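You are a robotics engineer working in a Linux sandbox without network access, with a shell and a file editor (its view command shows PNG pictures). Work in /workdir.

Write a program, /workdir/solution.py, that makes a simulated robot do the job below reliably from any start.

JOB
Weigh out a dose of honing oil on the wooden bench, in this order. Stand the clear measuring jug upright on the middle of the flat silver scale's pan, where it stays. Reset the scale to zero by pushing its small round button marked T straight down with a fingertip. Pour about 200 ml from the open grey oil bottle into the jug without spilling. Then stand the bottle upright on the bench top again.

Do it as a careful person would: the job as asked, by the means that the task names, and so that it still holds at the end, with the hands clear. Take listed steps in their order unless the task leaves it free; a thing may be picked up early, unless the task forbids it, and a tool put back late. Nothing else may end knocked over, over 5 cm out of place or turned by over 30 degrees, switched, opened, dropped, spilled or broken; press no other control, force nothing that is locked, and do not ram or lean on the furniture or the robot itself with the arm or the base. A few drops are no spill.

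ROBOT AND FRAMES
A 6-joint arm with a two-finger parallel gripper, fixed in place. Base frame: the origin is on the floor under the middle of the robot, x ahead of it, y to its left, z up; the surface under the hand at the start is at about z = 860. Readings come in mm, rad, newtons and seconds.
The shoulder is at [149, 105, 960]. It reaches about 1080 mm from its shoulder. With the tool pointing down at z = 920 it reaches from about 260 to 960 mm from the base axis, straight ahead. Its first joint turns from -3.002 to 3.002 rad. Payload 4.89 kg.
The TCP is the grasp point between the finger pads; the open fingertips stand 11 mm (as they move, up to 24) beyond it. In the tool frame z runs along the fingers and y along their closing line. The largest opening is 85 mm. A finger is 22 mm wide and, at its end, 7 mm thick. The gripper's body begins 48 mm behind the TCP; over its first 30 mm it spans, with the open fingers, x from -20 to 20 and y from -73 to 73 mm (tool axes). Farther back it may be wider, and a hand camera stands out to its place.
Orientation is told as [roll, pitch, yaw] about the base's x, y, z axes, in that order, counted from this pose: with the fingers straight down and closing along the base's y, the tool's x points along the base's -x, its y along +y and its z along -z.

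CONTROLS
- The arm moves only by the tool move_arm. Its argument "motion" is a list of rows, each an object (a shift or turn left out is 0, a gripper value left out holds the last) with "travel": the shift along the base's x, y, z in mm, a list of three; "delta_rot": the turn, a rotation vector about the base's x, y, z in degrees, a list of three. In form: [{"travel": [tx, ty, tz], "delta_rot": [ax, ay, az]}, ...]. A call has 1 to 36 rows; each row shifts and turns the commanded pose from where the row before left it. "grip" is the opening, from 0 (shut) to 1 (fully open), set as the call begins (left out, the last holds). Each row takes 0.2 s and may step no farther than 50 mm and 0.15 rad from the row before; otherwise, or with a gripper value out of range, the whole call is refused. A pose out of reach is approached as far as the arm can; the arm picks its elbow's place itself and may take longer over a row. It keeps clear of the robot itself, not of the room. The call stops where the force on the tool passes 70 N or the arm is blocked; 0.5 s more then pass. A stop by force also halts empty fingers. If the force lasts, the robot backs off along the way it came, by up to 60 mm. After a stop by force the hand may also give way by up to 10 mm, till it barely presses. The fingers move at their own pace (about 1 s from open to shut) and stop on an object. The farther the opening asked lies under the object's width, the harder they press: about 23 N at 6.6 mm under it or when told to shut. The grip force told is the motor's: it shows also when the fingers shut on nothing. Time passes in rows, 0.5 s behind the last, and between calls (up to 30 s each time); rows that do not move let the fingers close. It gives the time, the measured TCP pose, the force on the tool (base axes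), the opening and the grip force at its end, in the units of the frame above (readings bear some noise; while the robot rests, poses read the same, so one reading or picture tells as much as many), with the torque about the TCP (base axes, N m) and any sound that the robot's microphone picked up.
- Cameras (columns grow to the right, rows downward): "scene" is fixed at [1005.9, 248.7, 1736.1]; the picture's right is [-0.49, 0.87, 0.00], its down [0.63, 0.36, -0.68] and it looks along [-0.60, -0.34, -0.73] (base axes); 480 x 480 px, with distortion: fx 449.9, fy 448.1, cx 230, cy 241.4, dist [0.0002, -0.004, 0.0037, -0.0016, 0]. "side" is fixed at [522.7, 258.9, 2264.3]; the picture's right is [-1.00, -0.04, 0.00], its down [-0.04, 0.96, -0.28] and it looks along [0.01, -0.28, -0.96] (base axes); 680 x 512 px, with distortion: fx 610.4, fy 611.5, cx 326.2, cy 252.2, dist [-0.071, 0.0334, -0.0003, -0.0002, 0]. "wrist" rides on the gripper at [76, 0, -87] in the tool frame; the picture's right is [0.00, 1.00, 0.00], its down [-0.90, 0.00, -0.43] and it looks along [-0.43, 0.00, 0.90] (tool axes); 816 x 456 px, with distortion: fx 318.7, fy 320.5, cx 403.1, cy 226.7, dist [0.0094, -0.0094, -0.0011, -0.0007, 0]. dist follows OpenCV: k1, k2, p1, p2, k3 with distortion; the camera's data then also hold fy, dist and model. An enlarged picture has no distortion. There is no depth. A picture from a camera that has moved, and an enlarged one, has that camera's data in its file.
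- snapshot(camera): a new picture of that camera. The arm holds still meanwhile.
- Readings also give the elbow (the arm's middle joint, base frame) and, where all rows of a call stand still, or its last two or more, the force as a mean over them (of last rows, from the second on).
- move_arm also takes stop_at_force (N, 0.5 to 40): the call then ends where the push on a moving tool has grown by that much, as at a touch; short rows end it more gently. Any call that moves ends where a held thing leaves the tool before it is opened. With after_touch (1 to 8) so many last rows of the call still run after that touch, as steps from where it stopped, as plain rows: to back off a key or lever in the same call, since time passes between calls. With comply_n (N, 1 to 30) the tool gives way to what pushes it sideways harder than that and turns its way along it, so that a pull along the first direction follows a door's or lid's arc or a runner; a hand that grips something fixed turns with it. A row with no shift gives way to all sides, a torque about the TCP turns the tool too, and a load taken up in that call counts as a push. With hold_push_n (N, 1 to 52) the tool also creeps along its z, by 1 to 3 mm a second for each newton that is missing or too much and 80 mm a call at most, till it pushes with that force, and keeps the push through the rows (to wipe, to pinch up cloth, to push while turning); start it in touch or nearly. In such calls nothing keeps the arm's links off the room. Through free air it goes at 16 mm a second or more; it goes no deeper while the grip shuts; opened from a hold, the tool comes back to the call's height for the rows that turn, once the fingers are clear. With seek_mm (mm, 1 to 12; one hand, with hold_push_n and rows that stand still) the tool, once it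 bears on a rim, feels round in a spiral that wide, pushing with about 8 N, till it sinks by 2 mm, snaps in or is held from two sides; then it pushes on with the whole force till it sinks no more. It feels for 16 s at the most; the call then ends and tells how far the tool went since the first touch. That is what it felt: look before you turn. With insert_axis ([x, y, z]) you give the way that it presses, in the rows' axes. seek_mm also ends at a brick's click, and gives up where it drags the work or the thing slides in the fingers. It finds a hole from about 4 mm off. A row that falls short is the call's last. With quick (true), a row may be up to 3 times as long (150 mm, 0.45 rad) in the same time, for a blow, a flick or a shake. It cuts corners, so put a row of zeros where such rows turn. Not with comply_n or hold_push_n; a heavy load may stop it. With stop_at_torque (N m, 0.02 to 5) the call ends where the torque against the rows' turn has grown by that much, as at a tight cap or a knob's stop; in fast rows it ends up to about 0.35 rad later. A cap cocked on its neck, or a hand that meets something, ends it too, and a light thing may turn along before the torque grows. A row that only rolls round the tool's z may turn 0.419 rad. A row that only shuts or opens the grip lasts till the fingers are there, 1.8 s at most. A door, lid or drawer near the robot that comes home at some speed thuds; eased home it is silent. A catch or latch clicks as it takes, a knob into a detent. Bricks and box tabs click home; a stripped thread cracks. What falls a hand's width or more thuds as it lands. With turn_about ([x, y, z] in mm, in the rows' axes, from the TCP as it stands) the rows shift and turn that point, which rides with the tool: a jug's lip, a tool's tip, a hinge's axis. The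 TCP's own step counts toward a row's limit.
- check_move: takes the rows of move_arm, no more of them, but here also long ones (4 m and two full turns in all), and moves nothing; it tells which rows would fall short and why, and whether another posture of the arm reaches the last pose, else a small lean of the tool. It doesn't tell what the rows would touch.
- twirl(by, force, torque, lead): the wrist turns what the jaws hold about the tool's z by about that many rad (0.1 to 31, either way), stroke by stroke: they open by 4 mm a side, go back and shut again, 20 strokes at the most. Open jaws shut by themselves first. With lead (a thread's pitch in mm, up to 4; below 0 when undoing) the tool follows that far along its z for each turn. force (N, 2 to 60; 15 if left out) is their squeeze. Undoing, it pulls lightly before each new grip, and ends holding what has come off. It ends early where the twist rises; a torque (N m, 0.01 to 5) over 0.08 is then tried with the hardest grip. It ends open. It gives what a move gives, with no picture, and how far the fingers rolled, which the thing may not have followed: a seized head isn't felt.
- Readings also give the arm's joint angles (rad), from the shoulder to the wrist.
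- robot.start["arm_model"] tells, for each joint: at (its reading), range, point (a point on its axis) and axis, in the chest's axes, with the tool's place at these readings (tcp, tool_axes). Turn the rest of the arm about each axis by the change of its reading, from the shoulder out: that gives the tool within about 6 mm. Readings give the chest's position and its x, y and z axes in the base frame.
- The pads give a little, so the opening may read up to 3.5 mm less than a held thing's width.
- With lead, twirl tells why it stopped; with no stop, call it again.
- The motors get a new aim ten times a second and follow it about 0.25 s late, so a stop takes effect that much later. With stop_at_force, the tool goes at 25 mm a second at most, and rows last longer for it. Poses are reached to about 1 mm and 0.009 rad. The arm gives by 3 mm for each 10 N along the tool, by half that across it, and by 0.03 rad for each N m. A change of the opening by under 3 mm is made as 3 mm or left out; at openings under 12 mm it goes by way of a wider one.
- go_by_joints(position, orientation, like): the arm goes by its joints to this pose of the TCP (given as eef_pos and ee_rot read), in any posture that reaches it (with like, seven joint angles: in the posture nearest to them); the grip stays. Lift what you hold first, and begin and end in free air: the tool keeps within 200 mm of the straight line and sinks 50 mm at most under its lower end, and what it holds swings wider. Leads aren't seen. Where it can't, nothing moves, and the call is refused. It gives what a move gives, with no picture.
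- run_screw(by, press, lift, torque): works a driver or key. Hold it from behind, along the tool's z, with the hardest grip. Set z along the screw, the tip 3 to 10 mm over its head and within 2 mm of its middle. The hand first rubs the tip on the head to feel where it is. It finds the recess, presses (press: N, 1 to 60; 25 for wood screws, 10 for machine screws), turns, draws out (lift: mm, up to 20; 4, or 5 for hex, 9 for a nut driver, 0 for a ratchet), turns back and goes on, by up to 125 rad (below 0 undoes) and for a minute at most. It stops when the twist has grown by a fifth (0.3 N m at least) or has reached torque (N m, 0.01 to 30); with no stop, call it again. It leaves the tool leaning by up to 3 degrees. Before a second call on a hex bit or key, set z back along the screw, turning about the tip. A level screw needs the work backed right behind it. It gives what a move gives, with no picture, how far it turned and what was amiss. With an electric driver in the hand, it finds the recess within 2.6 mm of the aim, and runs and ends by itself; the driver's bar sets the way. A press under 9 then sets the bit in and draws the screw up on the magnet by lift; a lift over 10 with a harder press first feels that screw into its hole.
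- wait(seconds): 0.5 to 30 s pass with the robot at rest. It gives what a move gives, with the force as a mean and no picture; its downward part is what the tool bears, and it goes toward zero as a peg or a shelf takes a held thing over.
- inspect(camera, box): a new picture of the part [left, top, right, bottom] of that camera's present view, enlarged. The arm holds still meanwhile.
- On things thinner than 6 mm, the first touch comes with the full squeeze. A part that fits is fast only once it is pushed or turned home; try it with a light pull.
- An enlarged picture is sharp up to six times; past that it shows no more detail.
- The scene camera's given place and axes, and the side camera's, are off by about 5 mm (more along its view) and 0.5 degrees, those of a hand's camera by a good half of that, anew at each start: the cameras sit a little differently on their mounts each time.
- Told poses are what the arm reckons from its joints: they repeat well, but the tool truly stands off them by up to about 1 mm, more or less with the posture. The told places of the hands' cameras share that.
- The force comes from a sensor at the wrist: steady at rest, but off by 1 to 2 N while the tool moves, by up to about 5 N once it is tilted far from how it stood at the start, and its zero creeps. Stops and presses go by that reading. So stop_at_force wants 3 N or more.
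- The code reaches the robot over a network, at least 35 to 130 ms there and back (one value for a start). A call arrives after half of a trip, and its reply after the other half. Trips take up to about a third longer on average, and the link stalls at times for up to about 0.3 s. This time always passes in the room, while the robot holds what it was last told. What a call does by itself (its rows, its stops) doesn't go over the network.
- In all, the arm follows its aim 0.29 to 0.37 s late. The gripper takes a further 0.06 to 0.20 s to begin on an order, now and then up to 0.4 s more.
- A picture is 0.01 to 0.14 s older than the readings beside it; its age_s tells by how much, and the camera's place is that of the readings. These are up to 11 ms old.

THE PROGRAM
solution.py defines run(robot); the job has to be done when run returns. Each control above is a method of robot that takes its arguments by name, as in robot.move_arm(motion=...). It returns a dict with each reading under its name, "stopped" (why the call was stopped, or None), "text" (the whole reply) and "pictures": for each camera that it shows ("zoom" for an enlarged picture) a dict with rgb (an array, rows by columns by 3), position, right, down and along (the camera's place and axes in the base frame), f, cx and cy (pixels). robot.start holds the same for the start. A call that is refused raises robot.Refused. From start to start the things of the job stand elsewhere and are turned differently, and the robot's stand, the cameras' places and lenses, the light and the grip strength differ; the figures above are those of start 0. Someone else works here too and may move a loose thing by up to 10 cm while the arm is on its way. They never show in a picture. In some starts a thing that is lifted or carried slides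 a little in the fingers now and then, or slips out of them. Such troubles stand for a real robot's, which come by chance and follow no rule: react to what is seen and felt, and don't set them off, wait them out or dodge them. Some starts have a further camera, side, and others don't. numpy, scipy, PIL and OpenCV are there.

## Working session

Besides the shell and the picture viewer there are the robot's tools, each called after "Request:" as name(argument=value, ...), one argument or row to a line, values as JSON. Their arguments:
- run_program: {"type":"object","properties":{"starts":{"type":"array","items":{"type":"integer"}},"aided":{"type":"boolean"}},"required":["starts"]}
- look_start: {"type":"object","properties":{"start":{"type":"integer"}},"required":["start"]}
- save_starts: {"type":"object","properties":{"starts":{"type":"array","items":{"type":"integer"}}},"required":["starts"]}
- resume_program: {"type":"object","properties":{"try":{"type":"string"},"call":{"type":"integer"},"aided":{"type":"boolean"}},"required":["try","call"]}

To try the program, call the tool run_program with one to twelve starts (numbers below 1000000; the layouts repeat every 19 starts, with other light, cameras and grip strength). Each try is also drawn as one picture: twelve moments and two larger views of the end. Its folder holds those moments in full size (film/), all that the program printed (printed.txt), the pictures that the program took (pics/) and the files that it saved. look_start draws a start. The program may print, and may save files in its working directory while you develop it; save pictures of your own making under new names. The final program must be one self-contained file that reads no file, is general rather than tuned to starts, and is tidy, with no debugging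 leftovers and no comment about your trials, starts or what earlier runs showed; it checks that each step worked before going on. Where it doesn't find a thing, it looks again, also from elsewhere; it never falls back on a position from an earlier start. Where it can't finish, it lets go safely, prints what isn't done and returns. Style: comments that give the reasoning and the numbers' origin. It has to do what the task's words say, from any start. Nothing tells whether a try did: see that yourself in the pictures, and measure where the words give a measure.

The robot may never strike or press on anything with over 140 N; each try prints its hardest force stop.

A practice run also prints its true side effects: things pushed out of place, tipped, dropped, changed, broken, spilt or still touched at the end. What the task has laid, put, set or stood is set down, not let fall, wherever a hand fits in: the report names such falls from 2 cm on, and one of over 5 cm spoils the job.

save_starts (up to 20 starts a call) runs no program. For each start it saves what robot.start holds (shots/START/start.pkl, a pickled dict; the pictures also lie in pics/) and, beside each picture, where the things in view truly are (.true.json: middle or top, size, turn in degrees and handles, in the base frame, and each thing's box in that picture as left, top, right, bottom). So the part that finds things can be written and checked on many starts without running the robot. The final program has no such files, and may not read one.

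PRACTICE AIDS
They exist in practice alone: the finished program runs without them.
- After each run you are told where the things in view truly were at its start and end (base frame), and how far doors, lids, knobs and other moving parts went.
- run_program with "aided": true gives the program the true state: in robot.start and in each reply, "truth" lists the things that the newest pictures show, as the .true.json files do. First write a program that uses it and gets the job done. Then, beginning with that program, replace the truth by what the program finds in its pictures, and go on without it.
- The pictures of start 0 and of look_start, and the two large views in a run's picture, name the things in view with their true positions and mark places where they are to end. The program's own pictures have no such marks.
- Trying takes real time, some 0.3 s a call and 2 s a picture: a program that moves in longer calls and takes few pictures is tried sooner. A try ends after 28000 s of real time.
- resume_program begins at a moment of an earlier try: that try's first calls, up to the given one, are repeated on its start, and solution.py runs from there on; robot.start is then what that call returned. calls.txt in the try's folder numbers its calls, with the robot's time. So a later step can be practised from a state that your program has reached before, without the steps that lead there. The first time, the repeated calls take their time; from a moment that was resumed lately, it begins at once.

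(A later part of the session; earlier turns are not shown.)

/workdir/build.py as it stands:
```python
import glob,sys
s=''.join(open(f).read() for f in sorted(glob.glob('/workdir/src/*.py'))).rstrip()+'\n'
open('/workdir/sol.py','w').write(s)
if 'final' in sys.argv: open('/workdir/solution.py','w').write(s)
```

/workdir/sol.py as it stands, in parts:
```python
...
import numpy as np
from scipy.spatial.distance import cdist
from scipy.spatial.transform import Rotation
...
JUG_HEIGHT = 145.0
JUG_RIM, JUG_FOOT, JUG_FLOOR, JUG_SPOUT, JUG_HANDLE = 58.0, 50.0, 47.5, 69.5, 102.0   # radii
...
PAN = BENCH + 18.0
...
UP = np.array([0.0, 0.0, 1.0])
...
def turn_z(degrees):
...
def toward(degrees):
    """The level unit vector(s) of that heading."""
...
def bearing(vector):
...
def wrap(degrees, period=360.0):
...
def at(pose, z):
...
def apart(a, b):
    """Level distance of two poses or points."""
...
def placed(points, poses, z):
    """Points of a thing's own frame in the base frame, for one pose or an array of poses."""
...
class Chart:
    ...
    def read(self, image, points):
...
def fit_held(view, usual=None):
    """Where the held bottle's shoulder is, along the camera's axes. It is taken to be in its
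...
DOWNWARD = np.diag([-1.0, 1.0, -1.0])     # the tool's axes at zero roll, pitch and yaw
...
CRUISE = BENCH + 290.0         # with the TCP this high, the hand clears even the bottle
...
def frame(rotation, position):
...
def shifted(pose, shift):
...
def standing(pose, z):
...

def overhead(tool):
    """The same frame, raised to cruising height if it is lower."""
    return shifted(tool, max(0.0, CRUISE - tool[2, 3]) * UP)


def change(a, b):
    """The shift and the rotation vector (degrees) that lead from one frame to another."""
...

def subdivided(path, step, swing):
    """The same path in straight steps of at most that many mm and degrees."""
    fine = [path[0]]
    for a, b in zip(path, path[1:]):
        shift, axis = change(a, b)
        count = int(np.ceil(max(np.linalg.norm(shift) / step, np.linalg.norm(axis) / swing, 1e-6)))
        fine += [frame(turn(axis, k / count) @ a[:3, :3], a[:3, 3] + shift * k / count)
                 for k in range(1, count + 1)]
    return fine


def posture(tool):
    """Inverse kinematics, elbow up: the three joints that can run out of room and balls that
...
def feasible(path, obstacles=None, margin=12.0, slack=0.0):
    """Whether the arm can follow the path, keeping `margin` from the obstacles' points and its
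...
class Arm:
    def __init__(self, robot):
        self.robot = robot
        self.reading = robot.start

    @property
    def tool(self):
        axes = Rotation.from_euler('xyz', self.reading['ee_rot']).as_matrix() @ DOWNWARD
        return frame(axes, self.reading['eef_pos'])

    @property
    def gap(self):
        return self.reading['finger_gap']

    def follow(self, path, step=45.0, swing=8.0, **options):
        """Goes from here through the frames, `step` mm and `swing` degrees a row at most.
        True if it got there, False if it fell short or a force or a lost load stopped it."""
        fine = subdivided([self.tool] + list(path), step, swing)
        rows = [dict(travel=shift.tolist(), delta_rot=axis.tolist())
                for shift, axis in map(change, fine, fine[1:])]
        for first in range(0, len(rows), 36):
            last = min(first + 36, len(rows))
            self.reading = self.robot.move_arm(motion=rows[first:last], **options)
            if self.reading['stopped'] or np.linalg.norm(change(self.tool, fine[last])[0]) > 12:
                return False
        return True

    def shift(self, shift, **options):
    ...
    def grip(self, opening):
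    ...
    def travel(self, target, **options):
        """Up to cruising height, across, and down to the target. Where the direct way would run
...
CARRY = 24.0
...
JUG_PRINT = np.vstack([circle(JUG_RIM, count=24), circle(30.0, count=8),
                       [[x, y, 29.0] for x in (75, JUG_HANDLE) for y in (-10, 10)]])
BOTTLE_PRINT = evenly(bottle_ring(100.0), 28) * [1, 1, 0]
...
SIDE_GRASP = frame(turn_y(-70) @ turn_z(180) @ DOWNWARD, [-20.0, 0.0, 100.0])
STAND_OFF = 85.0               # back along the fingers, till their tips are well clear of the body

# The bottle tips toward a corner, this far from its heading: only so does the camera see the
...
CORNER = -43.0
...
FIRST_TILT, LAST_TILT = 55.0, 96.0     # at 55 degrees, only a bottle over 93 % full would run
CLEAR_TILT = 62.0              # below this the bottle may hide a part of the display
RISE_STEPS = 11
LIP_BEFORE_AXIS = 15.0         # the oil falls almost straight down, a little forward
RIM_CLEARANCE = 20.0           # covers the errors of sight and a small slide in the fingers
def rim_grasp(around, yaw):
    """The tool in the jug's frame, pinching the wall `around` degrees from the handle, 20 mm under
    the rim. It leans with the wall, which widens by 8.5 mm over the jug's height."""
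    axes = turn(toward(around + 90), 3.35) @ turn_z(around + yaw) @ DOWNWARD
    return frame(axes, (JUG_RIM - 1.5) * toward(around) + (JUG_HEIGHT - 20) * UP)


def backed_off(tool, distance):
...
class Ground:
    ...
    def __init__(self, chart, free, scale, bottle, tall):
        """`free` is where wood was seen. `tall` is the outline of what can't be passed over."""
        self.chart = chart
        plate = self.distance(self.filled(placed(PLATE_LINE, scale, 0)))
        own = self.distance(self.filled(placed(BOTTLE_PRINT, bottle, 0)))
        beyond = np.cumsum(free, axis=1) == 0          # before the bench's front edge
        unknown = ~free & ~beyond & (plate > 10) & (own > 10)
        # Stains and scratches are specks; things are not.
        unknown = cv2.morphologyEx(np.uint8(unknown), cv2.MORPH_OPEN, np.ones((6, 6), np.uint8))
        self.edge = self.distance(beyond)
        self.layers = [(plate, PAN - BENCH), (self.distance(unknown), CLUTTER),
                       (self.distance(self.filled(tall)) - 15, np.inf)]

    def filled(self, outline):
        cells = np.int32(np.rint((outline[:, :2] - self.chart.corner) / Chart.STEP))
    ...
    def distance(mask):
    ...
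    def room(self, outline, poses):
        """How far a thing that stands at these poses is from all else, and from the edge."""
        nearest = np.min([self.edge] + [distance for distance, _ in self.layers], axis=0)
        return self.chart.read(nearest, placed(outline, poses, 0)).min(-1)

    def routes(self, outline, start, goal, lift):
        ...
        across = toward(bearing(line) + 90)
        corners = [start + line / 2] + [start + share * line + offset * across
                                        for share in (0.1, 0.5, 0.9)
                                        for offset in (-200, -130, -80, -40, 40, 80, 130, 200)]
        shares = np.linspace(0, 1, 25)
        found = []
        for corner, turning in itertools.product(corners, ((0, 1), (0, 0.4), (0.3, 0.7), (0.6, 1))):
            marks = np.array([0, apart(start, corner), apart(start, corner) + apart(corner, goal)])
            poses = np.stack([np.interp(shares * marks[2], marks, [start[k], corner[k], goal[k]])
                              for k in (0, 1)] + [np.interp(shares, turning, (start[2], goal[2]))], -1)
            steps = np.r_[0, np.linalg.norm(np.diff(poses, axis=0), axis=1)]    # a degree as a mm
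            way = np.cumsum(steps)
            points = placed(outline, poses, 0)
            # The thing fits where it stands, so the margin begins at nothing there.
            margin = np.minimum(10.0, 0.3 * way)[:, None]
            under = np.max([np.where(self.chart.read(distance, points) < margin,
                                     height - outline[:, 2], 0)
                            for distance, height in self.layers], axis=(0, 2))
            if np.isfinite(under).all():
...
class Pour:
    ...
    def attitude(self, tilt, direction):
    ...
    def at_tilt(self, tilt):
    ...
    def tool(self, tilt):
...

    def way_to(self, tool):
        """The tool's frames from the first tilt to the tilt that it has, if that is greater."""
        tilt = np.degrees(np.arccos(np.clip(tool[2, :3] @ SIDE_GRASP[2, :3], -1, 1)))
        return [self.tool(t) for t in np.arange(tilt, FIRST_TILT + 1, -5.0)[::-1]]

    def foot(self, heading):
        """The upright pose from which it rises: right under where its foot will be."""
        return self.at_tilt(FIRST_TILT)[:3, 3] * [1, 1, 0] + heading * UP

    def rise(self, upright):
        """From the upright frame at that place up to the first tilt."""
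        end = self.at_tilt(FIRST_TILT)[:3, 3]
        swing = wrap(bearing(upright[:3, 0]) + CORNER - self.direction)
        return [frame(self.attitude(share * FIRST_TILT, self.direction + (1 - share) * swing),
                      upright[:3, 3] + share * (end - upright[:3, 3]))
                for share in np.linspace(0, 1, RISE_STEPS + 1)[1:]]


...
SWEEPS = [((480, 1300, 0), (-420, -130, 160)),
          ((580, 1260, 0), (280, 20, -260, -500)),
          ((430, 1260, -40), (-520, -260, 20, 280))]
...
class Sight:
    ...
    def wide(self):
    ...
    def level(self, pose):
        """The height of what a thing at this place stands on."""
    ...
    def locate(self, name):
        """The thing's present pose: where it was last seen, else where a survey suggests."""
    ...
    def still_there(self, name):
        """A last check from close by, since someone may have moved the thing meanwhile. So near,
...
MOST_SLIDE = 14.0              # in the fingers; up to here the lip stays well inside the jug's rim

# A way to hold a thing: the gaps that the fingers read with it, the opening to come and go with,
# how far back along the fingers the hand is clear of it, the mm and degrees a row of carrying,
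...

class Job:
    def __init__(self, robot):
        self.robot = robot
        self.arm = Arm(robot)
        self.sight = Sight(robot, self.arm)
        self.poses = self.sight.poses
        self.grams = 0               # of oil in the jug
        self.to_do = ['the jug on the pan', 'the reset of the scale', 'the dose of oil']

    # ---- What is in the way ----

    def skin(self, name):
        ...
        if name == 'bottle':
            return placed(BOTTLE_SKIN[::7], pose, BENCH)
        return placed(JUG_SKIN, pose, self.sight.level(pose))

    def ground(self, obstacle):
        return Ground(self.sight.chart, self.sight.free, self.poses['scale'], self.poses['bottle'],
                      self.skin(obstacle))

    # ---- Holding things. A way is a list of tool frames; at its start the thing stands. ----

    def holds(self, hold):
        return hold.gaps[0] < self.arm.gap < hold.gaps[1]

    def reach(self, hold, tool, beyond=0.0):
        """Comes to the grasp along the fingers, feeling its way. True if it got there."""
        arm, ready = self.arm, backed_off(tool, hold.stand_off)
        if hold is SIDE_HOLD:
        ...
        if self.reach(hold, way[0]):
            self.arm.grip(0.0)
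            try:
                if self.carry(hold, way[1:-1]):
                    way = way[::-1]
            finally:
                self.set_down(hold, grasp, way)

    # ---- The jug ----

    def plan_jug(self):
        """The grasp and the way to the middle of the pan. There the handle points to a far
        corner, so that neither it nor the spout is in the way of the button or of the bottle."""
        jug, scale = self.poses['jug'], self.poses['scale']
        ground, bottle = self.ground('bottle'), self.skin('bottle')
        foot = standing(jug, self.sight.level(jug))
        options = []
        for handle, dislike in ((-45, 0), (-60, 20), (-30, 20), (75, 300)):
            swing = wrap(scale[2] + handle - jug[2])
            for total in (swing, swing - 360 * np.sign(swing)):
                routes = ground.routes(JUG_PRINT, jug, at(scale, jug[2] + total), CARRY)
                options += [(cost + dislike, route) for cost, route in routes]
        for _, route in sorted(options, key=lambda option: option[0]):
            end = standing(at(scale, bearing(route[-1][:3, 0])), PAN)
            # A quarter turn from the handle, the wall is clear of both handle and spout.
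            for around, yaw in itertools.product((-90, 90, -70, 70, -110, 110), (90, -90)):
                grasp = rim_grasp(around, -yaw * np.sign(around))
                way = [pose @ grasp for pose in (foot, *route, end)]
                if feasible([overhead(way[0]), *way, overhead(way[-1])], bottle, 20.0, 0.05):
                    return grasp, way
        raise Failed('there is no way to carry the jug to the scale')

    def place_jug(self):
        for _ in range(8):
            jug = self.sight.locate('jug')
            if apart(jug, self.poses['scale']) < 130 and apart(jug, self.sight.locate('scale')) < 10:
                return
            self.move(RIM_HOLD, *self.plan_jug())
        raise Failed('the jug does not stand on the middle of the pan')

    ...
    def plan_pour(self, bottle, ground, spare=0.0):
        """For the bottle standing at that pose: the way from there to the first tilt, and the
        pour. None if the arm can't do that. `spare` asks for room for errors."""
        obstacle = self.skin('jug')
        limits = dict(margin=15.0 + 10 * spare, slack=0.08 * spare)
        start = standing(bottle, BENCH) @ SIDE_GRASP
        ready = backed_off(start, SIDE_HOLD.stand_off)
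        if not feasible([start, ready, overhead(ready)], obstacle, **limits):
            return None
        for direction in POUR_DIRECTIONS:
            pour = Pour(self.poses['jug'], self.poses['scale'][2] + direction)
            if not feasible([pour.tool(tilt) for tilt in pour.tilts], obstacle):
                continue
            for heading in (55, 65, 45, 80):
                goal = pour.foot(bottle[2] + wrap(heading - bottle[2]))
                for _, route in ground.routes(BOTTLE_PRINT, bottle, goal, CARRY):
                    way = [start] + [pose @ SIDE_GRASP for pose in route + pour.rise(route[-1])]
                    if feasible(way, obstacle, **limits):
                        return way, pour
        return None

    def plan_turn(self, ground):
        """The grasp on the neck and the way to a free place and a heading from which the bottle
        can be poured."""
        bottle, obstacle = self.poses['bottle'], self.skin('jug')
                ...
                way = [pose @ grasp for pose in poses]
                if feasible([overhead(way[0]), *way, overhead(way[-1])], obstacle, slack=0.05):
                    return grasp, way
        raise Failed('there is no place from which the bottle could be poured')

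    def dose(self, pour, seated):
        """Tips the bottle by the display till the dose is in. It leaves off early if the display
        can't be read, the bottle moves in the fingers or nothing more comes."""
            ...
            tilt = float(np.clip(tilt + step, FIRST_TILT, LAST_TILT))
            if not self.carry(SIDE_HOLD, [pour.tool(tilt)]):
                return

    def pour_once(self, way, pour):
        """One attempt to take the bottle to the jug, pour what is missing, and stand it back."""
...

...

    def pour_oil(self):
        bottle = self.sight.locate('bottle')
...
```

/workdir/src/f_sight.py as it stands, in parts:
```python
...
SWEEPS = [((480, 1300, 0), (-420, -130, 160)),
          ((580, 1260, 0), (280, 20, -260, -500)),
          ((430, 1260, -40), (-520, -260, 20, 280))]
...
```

View /workdir/v/a.png

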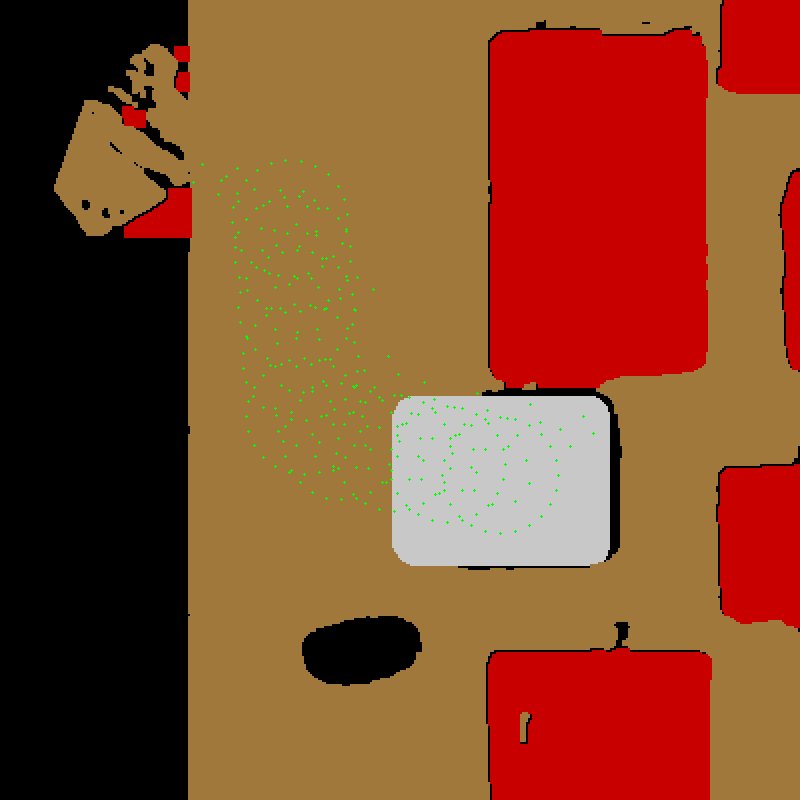

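```bash
cd /workdir; cp -r src src_v1
python - <<'E'
def sub(f,a,b):
    s=open(f).read(); assert s.count(a)==1,(f,a,s.count(a)); open(f,'w').write(s.replace(a,b))
def between(f,a,b,new):
    s=open(f).read(); i=s.index(a); j=s.index(b,i); open(f,'w').write(s[:i]+new+s[j:])
G='src/g_job.py'; P='src/e_plan.py'; A='src/a_head.py'; D='src/d_arm.py'
between(G,'# A way to hold a thing:','class Job:','''# A way to hold a thing: its outline, the gaps that the fingers read with it, the opening to come
# and go with, how far back along the fingers the hand is clear of it, the change of force (N) that
# tells that it touches something, the least weight (N) that shows when it is lifted, and the bare
# bench that it needs round it to be left somewhere. The jug's 1.6 N are lost in the sensor's error.
Hold = collections.namedtuple('Hold', 'thing outline gaps opening stand_off touch weight room')
RIM_HOLD = Hold('jug', JUG_PRINT, (2.0, 9.0), 0.5, 67.0, 3.5, -np.inf, 4.0)
NECK_HOLD = Hold('bottle', BOTTLE_PRINT, (28.0, 42.0), 1.0, 65.0, 6.5, 4.0, 4.0)
SIDE_HOLD = Hold('bottle', BOTTLE_PRINT, (50.0, 64.0), 1.0, 85.0, 6.5, 4.0, 22.0)
OTHER = {'jug': 'bottle', 'bottle': 'jug'}


''')
sub(G,"""        self.grams = 0               # of oil in the jug
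""","""        self.grams = 0               # of oil in the jug
        self.idle_force = 0.0        # the upward force that the empty hand read at the last grasp
        self.sag = 0.0               # how much lower the held thing may hang than it was taken
""")
between(G,'    # ---- Holding things.','    # ---- The jug ----','''    # ---- Holding things. A way is a list of the tool's frames while the thing is carried. ----

    def holds(self, hold):
        return hold.gaps[0] < self.arm.gap < hold.gaps[1]

    def take(self, hold, tool):
        """Comes to the grasp along the fingers, feeling its way, and shuts them. False if the
        thing isn't where it was seen."""
        arm, ready = self.arm, backed_off(tool, hold.stand_off)
        # From the side, the hand goes down next to the bottle: look before that, and again low down.
        for z in (CRUISE, ready[2, 3] + 35) if hold is SIDE_HOLD else (ready[2, 3],):
            arm.travel(shifted(ready, (z - ready[2, 3]) * UP), grip=hold.opening)
            if not self.sight.still_there(hold.thing):
                return False
        if hold is SIDE_HOLD:
            arm.follow([ready])
        self.idle_force, self.sag = arm.upward_force, 0.0
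        # From the side, the palm has to touch the bottle, or that would swing round the small pads.
        arm.follow([backed_off(tool, -3.0 if hold is SIDE_HOLD else 0.0)], 5.0, stop_at_force=5.0)
        if np.linalg.norm(arm.tool[:3, 3] - tool[:3, 3]) > 7:
            arm.follow([ready], step=15.0)
            return False
        arm.grip(0.0)
        return True

    def carry(self, hold, way):
        """Lifts the thing to the way's first frame and takes it to the last; True if it got there.
        A thing that slips comes down on the bench while still between the fingers. Then its weight
        goes or its foot drags, and that change of force stops the hand before it is pulled over."""
        arm = self.arm
        first, *others = (shifted(tool, self.sag * UP) for tool in way)
        if (self.holds(hold) and arm.follow([first], step=8.0)
                and self.idle_force - arm.upward_force > hold.weight
                and arm.follow(others, swing=5.0, stop_at_force=hold.touch) and self.holds(hold)):
            return True
        self.sag += CARRY
        return False

    def way_to_rest(self, hold, grasp, way):
        """The part of the way from the hand to the nearest place where the thing can be left: on
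        bare bench or well on the pan, with room for the hand to withdraw, or else at the start."""
        ground, obstacle = self.ground(OTHER[hold.thing]), self.skin(OTHER[hold.thing])
        here = nearest(way, self.arm.tool)
        for k in sorted(range(len(way)), key=lambda k: abs(k - here)):
            pose = pose_of(way[k] @ np.linalg.inv(grasp))
            fits = (ground.room(hold.outline, pose) > hold.room
                    or apart(pose, self.poses['scale']) < 30)
            left = standing(pose, self.sight.level(pose)) @ grasp
            clear = backed_off(left, hold.stand_off)
            if k == 0 or fits and feasible([left, clear, overhead(clear)], obstacle):
                return way[here:k + 1] if k > here else way[k:here + 1][::-1]

    def set_down(self, hold, grasp, way):
        """Takes the thing along the way to where it can be left, lowers it till it stands, and
        lets go. If it has slipped out, the hand just withdraws."""
        arm = self.arm
        for _ in range(2):
            rest = self.way_to_rest(hold, grasp, way)
            if len(rest) == 1 or self.carry(hold, rest):
                break
        thing = arm.tool @ np.linalg.inv(grasp)
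        self.poses[hold.thing] = pose_of(thing)
        # The force is watched all the way down, as the thing may hang lower than it was taken.
        height = thing[2, 3] - self.sight.level(pose_of(thing))
        if self.holds(hold) and height > 3:
            if arm.shift(-max(height - 7, 1.0) * UP, step=4.0, stop_at_force=hold.touch):
                arm.shift(-32 * UP, step=2.0, stop_at_force=hold.touch)
        arm.grip(hold.opening)
        arm.follow([backed_off(arm.tool, hold.stand_off)], step=15.0)

    def move(self, hold, grasp, way):
        """One attempt to stand a thing at the end of the way."""
        pose = self.poses[hold.thing]
        if self.take(hold, standing(pose, self.sight.level(pose)) @ grasp):
            try:
                if self.carry(hold, way):
                    way = way[-1:]
            finally:
                self.set_down(hold, grasp, way)

''')
sub(G,'''                way = [pose @ grasp for pose in (foot, *route, end)]
                if feasible([overhead(way[0]), *way, overhead(way[-1])], bottle, 20.0, 0.05):
                    return grasp, way
''','''                way = [pose @ grasp for pose in (foot, *route, end)]
                if feasible([overhead(way[0]), *way, overhead(way[-1])], bottle, 20.0, 0.05):
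                    return grasp, way[1:-1]
''')
sub(G,'''            end = standing(at(scale, bearing(route[-1][:3, 0])), PAN)''','''            end = standing(pose_of(route[-1]), PAN)''')
sub(G,'''            if apart(jug, self.poses['scale']) < 130 and apart(jug, self.sight.locate('scale')) < 10:
                return
''','''            if self.sight.level(jug) == PAN and apart(jug, self.sight.locate('scale')) < 10:
                return
''')
sub(G,'''                if feasible([overhead(way[0]), *way, overhead(way[-1])], obstacle, slack=0.05):
                    return grasp, way
''','''                if feasible([overhead(way[0]), *way, overhead(way[-1])], obstacle, slack=0.05):
                    return grasp, way[1:-1]
''')
sub(G,'''        """For the bottle standing at that pose: the way from there to the first tilt, and the
        pour. None if the arm can't do that. `spare` asks for room for errors."""''','''        """For the bottle standing at that pose: the tool at the grasp, the way to the jug, and the
        pour. None if the arm can't do that. `spare` asks for room for errors."""''')
sub(G,'''                    way = [start] + [pose @ SIDE_GRASP for pose in route + pour.rise(route[-1])]
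                    if feasible(way, obstacle, **limits):
                        return way, pour
''','''                    way = [pose @ SIDE_GRASP for pose in route]
                    if feasible([start, *way, *pour.rise(way[-1])], obstacle, **limits):
                        return start, way, pour
''')
sub(G,'''    def dose(self, pour, seated):
''','''    def tip(self, way):
        return self.holds(SIDE_HOLD) and self.arm.follow(way, step=20.0, swing=5.0)

    def dose(self, pour, seated):
''')
sub(G,"if not self.carry(SIDE_HOLD, [pour.tool(tilt)]):","if not self.tip([pour.tool(tilt)]):")
between(G,'    def pour_once(','    def pour_oil','''    def pour_once(self, start, way, pour):
        """One attempt to take the bottle to the jug, pour what is missing, and stand it again."""
        if not self.take(SIDE_HOLD, start):
            return
        tipping = []
        try:
            usual = fit_held(self.sight.wide())

            def seated():
                if np.linalg.norm(fit_held(self.sight.wide(), usual) - usual) > MOST_SLIDE:
                    self.sag = CARRY
                return self.sag == 0

            if self.carry(SIDE_HOLD, way) and seated():
                tipping = pour.rise(way[-1])
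                if self.tip(tipping):
                    self.dose(pour, seated)
        finally:
            if tipping:
                tipping += [pour.tool(tilt) for tilt in pour.tilts[1:]]
                back = tipping[:max(nearest(tipping, self.arm.tool), 1)][::-1]
                self.tip([shifted(tool, self.sag * UP) for tool in back])
            self.set_down(SIDE_HOLD, SIDE_GRASP, way)

''')
between(P,'    def way_to(','    def foot(','')
between(P,'    def rise(','\n\n\n' if False else '                for share in np.linspace(0, 1, RISE','''    def rise(self, tool):
        """The tool's frames from where it holds the bottle upright there, up to the first tilt."""
        upright, end = tool @ np.linalg.inv(SIDE_GRASP), self.at_tilt(FIRST_TILT)[:3, 3]
        swing = wrap(bearing(upright[:3, 0]) + CORNER - self.direction)
        return [frame(self.attitude(share * FIRST_TILT, self.direction + (1 - share) * swing),
                      upright[:3, 3] + share * (end - upright[:3, 3])) @ SIDE_GRASP
''')
sub(P,"for share in np.linspace(0, 1, RISE_STEPS + 1)[1:]]","for share in np.linspace(0, 1, 12)]")
sub(P,"RISE_STEPS = 11\n","")
sub(P,"STAND_OFF = 85.0               # back along the fingers, till their tips are well clear of the body\n","")
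sub(P,"from the handle, 20 mm under\n    the rim. It leans","from the handle, as deep as\n    the palm allows. It leans")
sub(P,"return frame(axes, (JUG_RIM - 1.5) * toward(around) + (JUG_HEIGHT - 20) * UP)","return frame(axes, (JUG_RIM - 2.2) * toward(around) + (JUG_HEIGHT - 32) * UP)")
sub(P,"""        beyond = np.cumsum(free, axis=1) == 0          # before the bench's front edge
""","""        # The bench's front edge is where the wood begins; the median skips brown things below it.
        front = median_filter(np.where(free.any(1), free.argmax(1), free.shape[1]), 201)
        beyond = np.arange(free.shape[1]) < front[:, None]
""")
sub(P,"""        nearest = np.min([self.edge] + [distance for distance, _ in self.layers], axis=0)
        return self.chart.read(nearest, placed(outline, poses, 0)).min(-1)""","""        return self.chart.read(self.clearance, placed(outline, poses, 0)).min(-1)""")
sub(P,"""                       (self.distance(self.filled(tall)) - 15, np.inf)]
""","""                       (self.distance(self.filled(tall)) - 15, np.inf)]
        self.clearance = np.min([self.edge] + [distance for distance, _ in self.layers], axis=0)
""")
sub(P,"""            poses = np.stack([np.interp(shares * marks[2], marks, [start[k], corner[k], goal[k]])
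                              for k in (0, 1)] + [np.interp(shares, turning, (start[2], goal[2]))], -1)
""","""            x, y = (np.interp(shares * marks[2], marks, [start[k], corner[k], goal[k]])
                    for k in (0, 1))
            poses = np.stack([x, y, np.interp(shares, turning, (start[2], goal[2]))], -1)
""")
sub(A,"from scipy.spatial.distance","from scipy.ndimage import median_filter\nfrom scipy.spatial.distance")
sub(D,'''def overhead(tool):''','''def pose_of(thing):
    return at(thing[:, 3], bearing(thing[:, 0]))


def overhead(tool):''')
sub(D,'''def subdivided(''','''def nearest(way, tool):
    """The number of the way's frame that the tool is at, a degree counting as a mm."""
    return int(np.argmin([sum(map(np.linalg.norm, change(tool, other))) for other in way]))


def subdivided(''')
sub(D,'''    def follow(self''','''    @property
    def upward_force(self):
        return self.reading['wrist_force'][2]

    def follow(self''')
E
python build.py; cat > t27.py <<'E'
from sol import *
for (x,z,yaw),ys in SWEEPS:
    print([(y,feasible([frame(turn_z(yaw)@DOWNWARD,[x,y,z])]),None if posture(frame(turn_z(yaw)@DOWNWARD,[x,y,z])) is None else posture(frame(turn_z(yaw)@DOWNWARD,[x,y,z]))[0].round(2)) for y in ys])
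print(np.round(SIDE_GRASP[:3,3]))
E
python t27.py; awk 'length>100{print FILENAME": "FNR": "length}' src/*.py
```

```text
[(-420, True, array([ 0.8 ,  1.57, -1.01])), (-130, True, array([ 1.25,  1.57, -0.61])), (160, True, array([1.23, 1.57, 0.06]))]
[(280, True, array([0.98, 1.57, 0.26])), (20, True, array([ 1.2 ,  1.57, -0.22])), (-260, True, array([ 1.01,  1.57, -0.7 ])), (-500, False, array([ 0.14,  1.57, -0.95]))]
[(-520, True, array([ 0.79,  1.57, -0.47])), (-260, True, array([ 1.36,  1.57, -0.22])), (20, True, array([1.51, 1.57, 0.38])), (280, True, array([1.34, 1.57, 1.05]))]
[-20.   0. 100.]
src/g_job.py: 52: 101
```

```bash
cd /workdir; cut -c1-230 runs/017_start0/log.txt | grep -v snapshot | sed -e 's/F \[/ F[/; s/M \[[^]]*\]//' | cut -c1-200 | head -60; grep -n "SIDE_GRASP =" -r src_v1 sol.py t*.py
```

```text
2 follow<travel 18 t 79.9 [569.6, 105.4, 1089.7]  F[0.3, 3.3, 1.6]  gap 85.1 0.1    
3 follow 5 t 81.6 [568.7, 104.2, 988.5]  F[0.7, 3.5, 1.7]  gap 85.1 0.1     tle [16.  0. 96.] tilt 0 foot 860.0
4 follow 17 t 85.7 [593.9, 179.7, 960.0]  F[-1.1, 1.1, 4.7]  gap 85.1 0.1     tle [16.  1. 12.] tilt 0 foot 860.0
5 grip 1 t 87.9 [593.7, 179.8, 959.8]  F[0.87, 1.37, 2.23]  gap 57.2 23.2     tle [17.  1. 12.] tilt 0 foot 860.0
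7 follow 3 t 89.3 [595.6, 180.4, 1030.2]  F[1.0, 3.4, -8.1]  gap 57.2 22.7     tle [17.  0. 11.] tilt 0 foot 930.0
9 follow 4 t 90.9 [594.6, 179.2, 1029.9]  F[0.9, 2.0, -7.8]  gap 57.2 22.9     tle [17. -0. 12.] tilt 19 foot 911.0
11 follow 3 t 92.3 [594.8, 179.7, 1030.3]  F[0.7, 1.6, -8.1]  gap 57.2 22.3     tle [17.  0. 12.] tilt 32 foot 906.0
13 follow 4 t 93.9 [594.8, 180.4, 1028.9]  F[0.2, 1.7, -8.2]  gap 57.2 22.7     tle [17.  1. 11.] tilt 46 foot 905.0
15 follow 4 t 95.5 [595.3, 180.2, 1030.4]  F[-0.4, 0.0, -8.2]  gap 57.2 22.4     tle [16. -0. 12.] tilt 62 foot 917.0
17 follow 9 t 98.4 [594.1, 179.7, 1030.8]  F[0.5, 3.6, -8.3]  gap 57.2 23.0     tle [17.  0. 12.] tilt 0 foot 931.0
19 follow 2 t 99.6 [594.7, 180.1, 982.2]  F[0.0, 3.1, -7.7]  gap 57.2 22.5     tle [17. -0. 12.] tilt 0 foot 882.0
20 follow<shift<lower 4 t 101.1 [594.5, 180.4, 966.8]  F[0.9, 2.9, -7.7]  gap 57.2 23.0     tle [16.  0. 12.] tilt 0 foot 866.0
21 follow<shift<lower 11 t 103.0 [594.5, 179.9, 959.8]  F[0.5, 2.9, -6.3]  gap 57.2 23.1  stopped in row 7: the force on the tool changed by as much as was aske   tle [17.  1. 12.] tilt 0 foot 860.0
22 grip 1 t 104.5 [594.7, 180.3, 960.0]  F[0.52, 3.33, -0.43]  gap 85.1 0.1     tle [16.  1. 12.] tilt 0 foot 860.0
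23 follow 6 t 106.5 [568.5, 104.5, 989.3]  F[0.3, 3.5, 0.7]  gap 85.1 0.0     tle [16.  1. 97.] tilt 0 foot 860.0
25 follow 1 t 107.5 [571.4, 109.6, 989.3]  F[0.2, 3.2, 1.3]  gap 85.1 0.0     tle [14. -0. 92.] tilt 0 foot 860.0
26 follow 17 t 111.9 [596.3, 182.6, 961.6]  F[1.0, 3.1, 1.8]  gap 85.1 0.1  stopped in row 17: the force on the tool changed by as much as was ask   tle [14.  0. 12.] tilt 0 foot 860.0
27 grip 1 t 114.0 [596.0, 182.5, 960.8]  F[0.72, 3.89, 1.7]  gap 57.2 22.5     tle [15.  1. 12.] tilt 0 foot 860.0
29 follow 3 t 115.4 [597.5, 183.9, 1030.5]  F[-0.1, 3.4, -8.1]  gap 57.2 23.1     tle [16. -0. 12.] tilt 1 foot 929.0
31 follow 4 t 117.0 [597.0, 185.0, 1029.6]  F[0.4, 2.3, -7.8]  gap 57.2 22.6     tle [16.  1. 12.] tilt 20 foot 909.0
33 follow 3 t 118.4 [597.2, 184.7, 1029.8]  F[0.2, 1.2, -7.6]  gap 57.2 23.6     tle [16.  1. 12.] tilt 32 foot 904.0
35 follow 3 t 119.8 [596.8, 183.9, 1030.7]  F[0.0, 1.2, -8.3]  gap 57.2 23.3     tle [16.  1. 12.] tilt 46 foot 907.0
37 follow 4 t 121.4 [597.5, 185.7, 1029.6]  F[-0.2, -0.6, -9.1]  gap 57.2 23.0     tle [16. -0. 12.] tilt 61 foot 915.0
39 follow 9 t 124.0 [597.8, 183.6, 1029.8]  F[0.6, 3.4, -7.7]  gap 57.2 23.1     tle [16.  0. 13.] tilt 0 foot 929.0
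41 follow 2 t 125.2 [596.5, 185.5, 982.0]  F[0.9, 3.1, -7.7]  gap 57.2 22.5     tle [16.  1. 12.] tilt 1 foot 880.0
42 follow<shift<lower 4 t 126.8 [596.6, 185.5, 966.4]  F[0.7, 3.1, -7.5]  gap 57.2 23.1     tle [16.  0. 12.] tilt 1 foot 865.0
43 follow<shift<lower 11 t 128.5 [596.6, 185.6, 960.8]  F[-0.2, 3.0, -7.0]  gap 57.2 23.2  stopped in row 6: the force on the tool changed by as much as was aske   tle [16.  1. 13.] tilt 0 foot 860.0
44 grip 1 t 129.8 [596.6, 185.6, 960.9]  F[0.41, 3.45, -0.29]  gap 85.1 0.0     tle [15.  1. 12.] tilt 0 foot 860.0
45 follow 6 t 131.8 [569.6, 109.8, 989.5]  F[0.1, 3.1, 1.7]  gap 85.1 0.1     tle [15.  2. 98.] tilt 0 foot 860.0
47 follow 1 t 132.8 [573.3, 108.3, 982.2]  F[0.9, 2.9, 1.4]  gap 85.1 0.1     tle [23. -0. 95.] tilt 0 foot 860.0
48 follow 17 t 136.9 [596.9, 182.5, 953.0]  F[0.4, 2.5, 1.5]  gap 85.1 0.0     tle [24.  0. 12.] tilt 0 foot 860.0
49 grip 1 t 139.1 [596.7, 182.5, 953.0]  F[0.46, 2.66, 1.46]  gap 57.2 23.3     tle [24.  0. 12.] tilt 0 foot 860.0
51 follow 3 t 140.5 [597.2, 184.0, 1022.9]  F[0.0, 2.9, -7.1]  gap 57.2 22.5     tle [24.  1. 13.] tilt 0 foot 930.0
53 follow 4 t 142.2 [598.3, 183.7, 1022.5]  F[0.5, 2.3, -8.0]  gap 57.2 23.8     tle [24.  0. 12.] tilt 19 foot 909.0
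55 follow 3 t 143.6 [597.2, 184.6, 1023.4]  F[0.6, 1.7, -7.5]  gap 57.2 22.4     tle [24. -0. 11.] tilt 31 foot 903.0
57 follow 3 t 145.0 [597.7, 184.1, 1023.3]  F[0.2, 1.4, -8.4]  gap 57.2 22.4     tle [23.  1. 10.] tilt 40 foot 899.0
59 follow 4 t 146.6 [597.1, 183.6, 1022.0]  F[0.6, 0.2, -8.6]  gap 57.2 23.1     tle [23.  0. 10.] tilt 56 foot 903.0
61 follow 9 t 149.3 [597.4, 183.1, 1023.7]  F[0.5, 3.2, -8.0]  gap 57.2 22.5     tle [24. -0. 11.] tilt 6 foot 925.0
63 follow 2 t 150.6 [597.0, 184.1, 974.5]  F[1.6, 3.4, -7.6]  gap 57.2 22.9     tle [23.  0. 11.] tilt 7 foot 875.0
64 follow<shift<lower 4 t 152.1 [597.5, 183.8, 959.6]  F[1.0, 3.6, -7.0]  gap 57.2 22.4     tle [23. -0. 11.] tilt 7 foot 860.0
65 follow<shift<lower 11 t 153.6 [597.3, 183.4, 957.0]  F[0.2, 3.2, -7.8]  gap 57.2 22.8  stopped in row 5: the force on the tool changed by as much as was aske   tle [23.  0. 11.] tilt 6 foot 858.0
66 grip 1 t 154.9 [597.2, 184.2, 957.3]  F[0.71, 3.34, -0.22]  gap 85.1 0.0     tle [24.  1. 25.] tilt 0 foot 860.0
67 follow 6 t 156.8 [572.2, 107.8, 986.4]  F[0.5, 4.0, 1.0]  gap 85.1 0.1     tle [ 23.   1. 111.] tilt 0 foot 860.0
69 follow 1 t 157.8 [578.2, 123.5, 1001.1]  F[0.5, 3.0, 0.7]  gap 84.7 0.0     tle [  4.   0. 100.] tilt 0 foot 860.0
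70 follow 17 t 161.9 [604.5, 197.6, 972.3]  F[1.1, 2.6, 1.7]  gap 84.7 0.1     tle [ 5. -2. 16.] tilt 0 foot 860.0
71 grip 1 t 164.1 [603.8, 197.7, 972.2]  F[-0.7, 3.46, 3.32]  gap 57.2 22.8     tle [ 6.  1. 16.] tilt 0 foot 860.0
73 follow 3 t 165.5 [603.7, 199.1, 1041.5]  F[0.1, 3.3, -7.8]  gap 57.2 22.8     tle [ 6. -0. 17.] tilt 1 foot 929.0
75 follow 4 t 167.1 [603.3, 198.2, 1042.0]  F[0.2, 2.9, -8.0]  gap 57.2 22.4     tle [ 5.  1. 16.] tilt 19 foot 911.0
77 follow 3 t 168.5 [602.4, 199.0, 1041.5]  F[0.0, 1.9, -8.4]  gap 57.2 23.0     tle [ 6.  0. 17.] tilt 31 foot 906.0
79 follow 4 t 171.0 [602.9, 199.0, 1042.7]  F[0.2, 0.9, -8.2]  gap 57.2 23.2     tle [ 5.  1. 16.] tilt 46 foot 910.0
81 follow 4 t 172.8 [602.9, 198.5, 1042.3]  F[-0.5, 0.8, -8.7]  gap 57.2 22.8     tle [ 5. -0. 16.] tilt 61 foot 922.0
83 follow 9 t 175.4 [602.9, 198.0, 1041.8]  F[0.7, 2.9, -8.1]  gap 57.2 22.4     tle [ 5.  1. 16.] tilt 0 foot 929.0
85 follow 2 t 177.5 [603.7, 198.8, 993.8]  F[0.6, 3.3, -7.6]  gap 57.2 23.0     tle [ 5.  1. 17.] tilt 2 foot 880.0
86 follow<shift<lower 4 t 179.0 [604.0, 199.3, 978.9]  F[1.2, 3.0, -8.0]  gap 57.2 22.9     tle [ 5.  1. 17.] tilt 2 foot 865.0
87 follow<shift<lower 11 t 180.7 [603.5, 198.9, 972.8]  F[0.6, 2.8, -8.2]  gap 57.2 22.8  stopped in row 6: the force on the tool changed by as much as was aske   tle [ 5.  0. 16.] tilt 1 foot 860.0
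88 grip 1 t 182.1 [604.0, 199.1, 973.4]  F[1.19, 3.25, -0.31]  gap 85.1 0.0     tle [ 4. -1. 18.] tilt 0 foot 860.0
89 follow 6 t 184.0 [579.4, 123.0, 1001.6]  F[0.9, 3.5, 1.3]  gap 85.1 0.1     tle [  4.  -1. 103.] tilt 0 foot 860.0
src_v1/e_plan.py:17:SIDE_GRASP = frame(turn_y(-70) @ turn_z(180) @ DOWNWARD, [-20.0, 0.0, 100.0])
sol.py:705:SIDE_GRASP = frame(turn_y(-70) @ turn_z(180) @ DOWNWARD, [-20.0, 0.0, 100.0])
```

```bash
cd /workdir; python - <<'E'
def sub(f,a,b):
    s=open(f).read(); assert s.count(a)==1,(f,a,s.count(a)); open(f,'w').write(s.replace(a,b))
sub('src/e_plan.py',"[-20.0, 0.0, 100.0])","[-16.0, 0.0, 102.0])")
sub('src/f_sight.py',"((580, 1260, 0), (280, 20, -260, -500))","((570, 1240, 0), (280, 20, -240, -450))")
sub('src/g_job.py',"        # From the side, the hand goes down next to the bottle: look before that, and again low down.","        # From the side, the hand goes down next to the bottle: look before that, and low down.")
E
python build.py; python t27.py; cat lay.py | head -40; cat t16.py | head -60
```

```text
[(-420, True, array([ 0.8 ,  1.57, -1.01])), (-130, True, array([ 1.25,  1.57, -0.61])), (160, True, array([1.23, 1.57, 0.06]))]
[(280, True, array([1.09, 1.57, 0.27])), (20, True, array([ 1.29,  1.57, -0.23])), (-240, True, array([ 1.14,  1.57, -0.68])), (-450, True, array([ 0.68,  1.57, -0.92]))]
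[(-520, True, array([ 0.79,  1.57, -0.47])), (-260, True, array([ 1.36,  1.57, -0.22])), (20, True, array([1.51, 1.57, 0.38])), (280, True, array([1.34, 1.57, 1.05]))]
[-16.   0. 102.]
import json,glob,numpy as np
L=[]
for i in range(19):
    th={}
    for f in glob.glob(f'/workdir/shots/{i}/pics/*.true.json'):
        for t in json.load(open(f))['things']: th[t['name']]=t
    L.append(dict(B=np.array(th['honing oil bottle']['centre'][:2]+[860.]),by=th['honing oil bottle']['yaw'],S=np.array(th['parts scale pan']['top']),J=np.array(th['measuring jug']['centre']),jy=th['measuring jug']['yaw'],bench=th['checking bench top']['top']))
from t15 import *; from disp import panel; from mont import mont
ims=[]; false=[]
for f in sorted(glob.glob('runs/008*/data.pkl')+glob.glob('runs/011*/data.pkl')):
    for tag,p,T in pickle.load(open(f,'rb')):
        if 'scalez' in str(tag):
            if isinstance(T,list): T={x['name']:x for x in T}
            S=np.array([*T['parts scale pan']['top'][:2],0.]); i=panel(p,S); cv2.putText(i,f[5:17]+str(rd(View(p),S)[:2]),(2,14),0,.5,0); ims.append(i)
            false+=[rd(View(p),S+d)[:2] for d in ([30,0,0],[-25,0,0],[0,-55,0],[0,25,0],[0,-20,0],[80,0,0],[0,0,180],[10,0,0],[0,12,0])]
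print(sorted(false,key=lambda x:-x[1])[:12]); cv2.imwrite('v/a.png',mont(ims,5,330))
```

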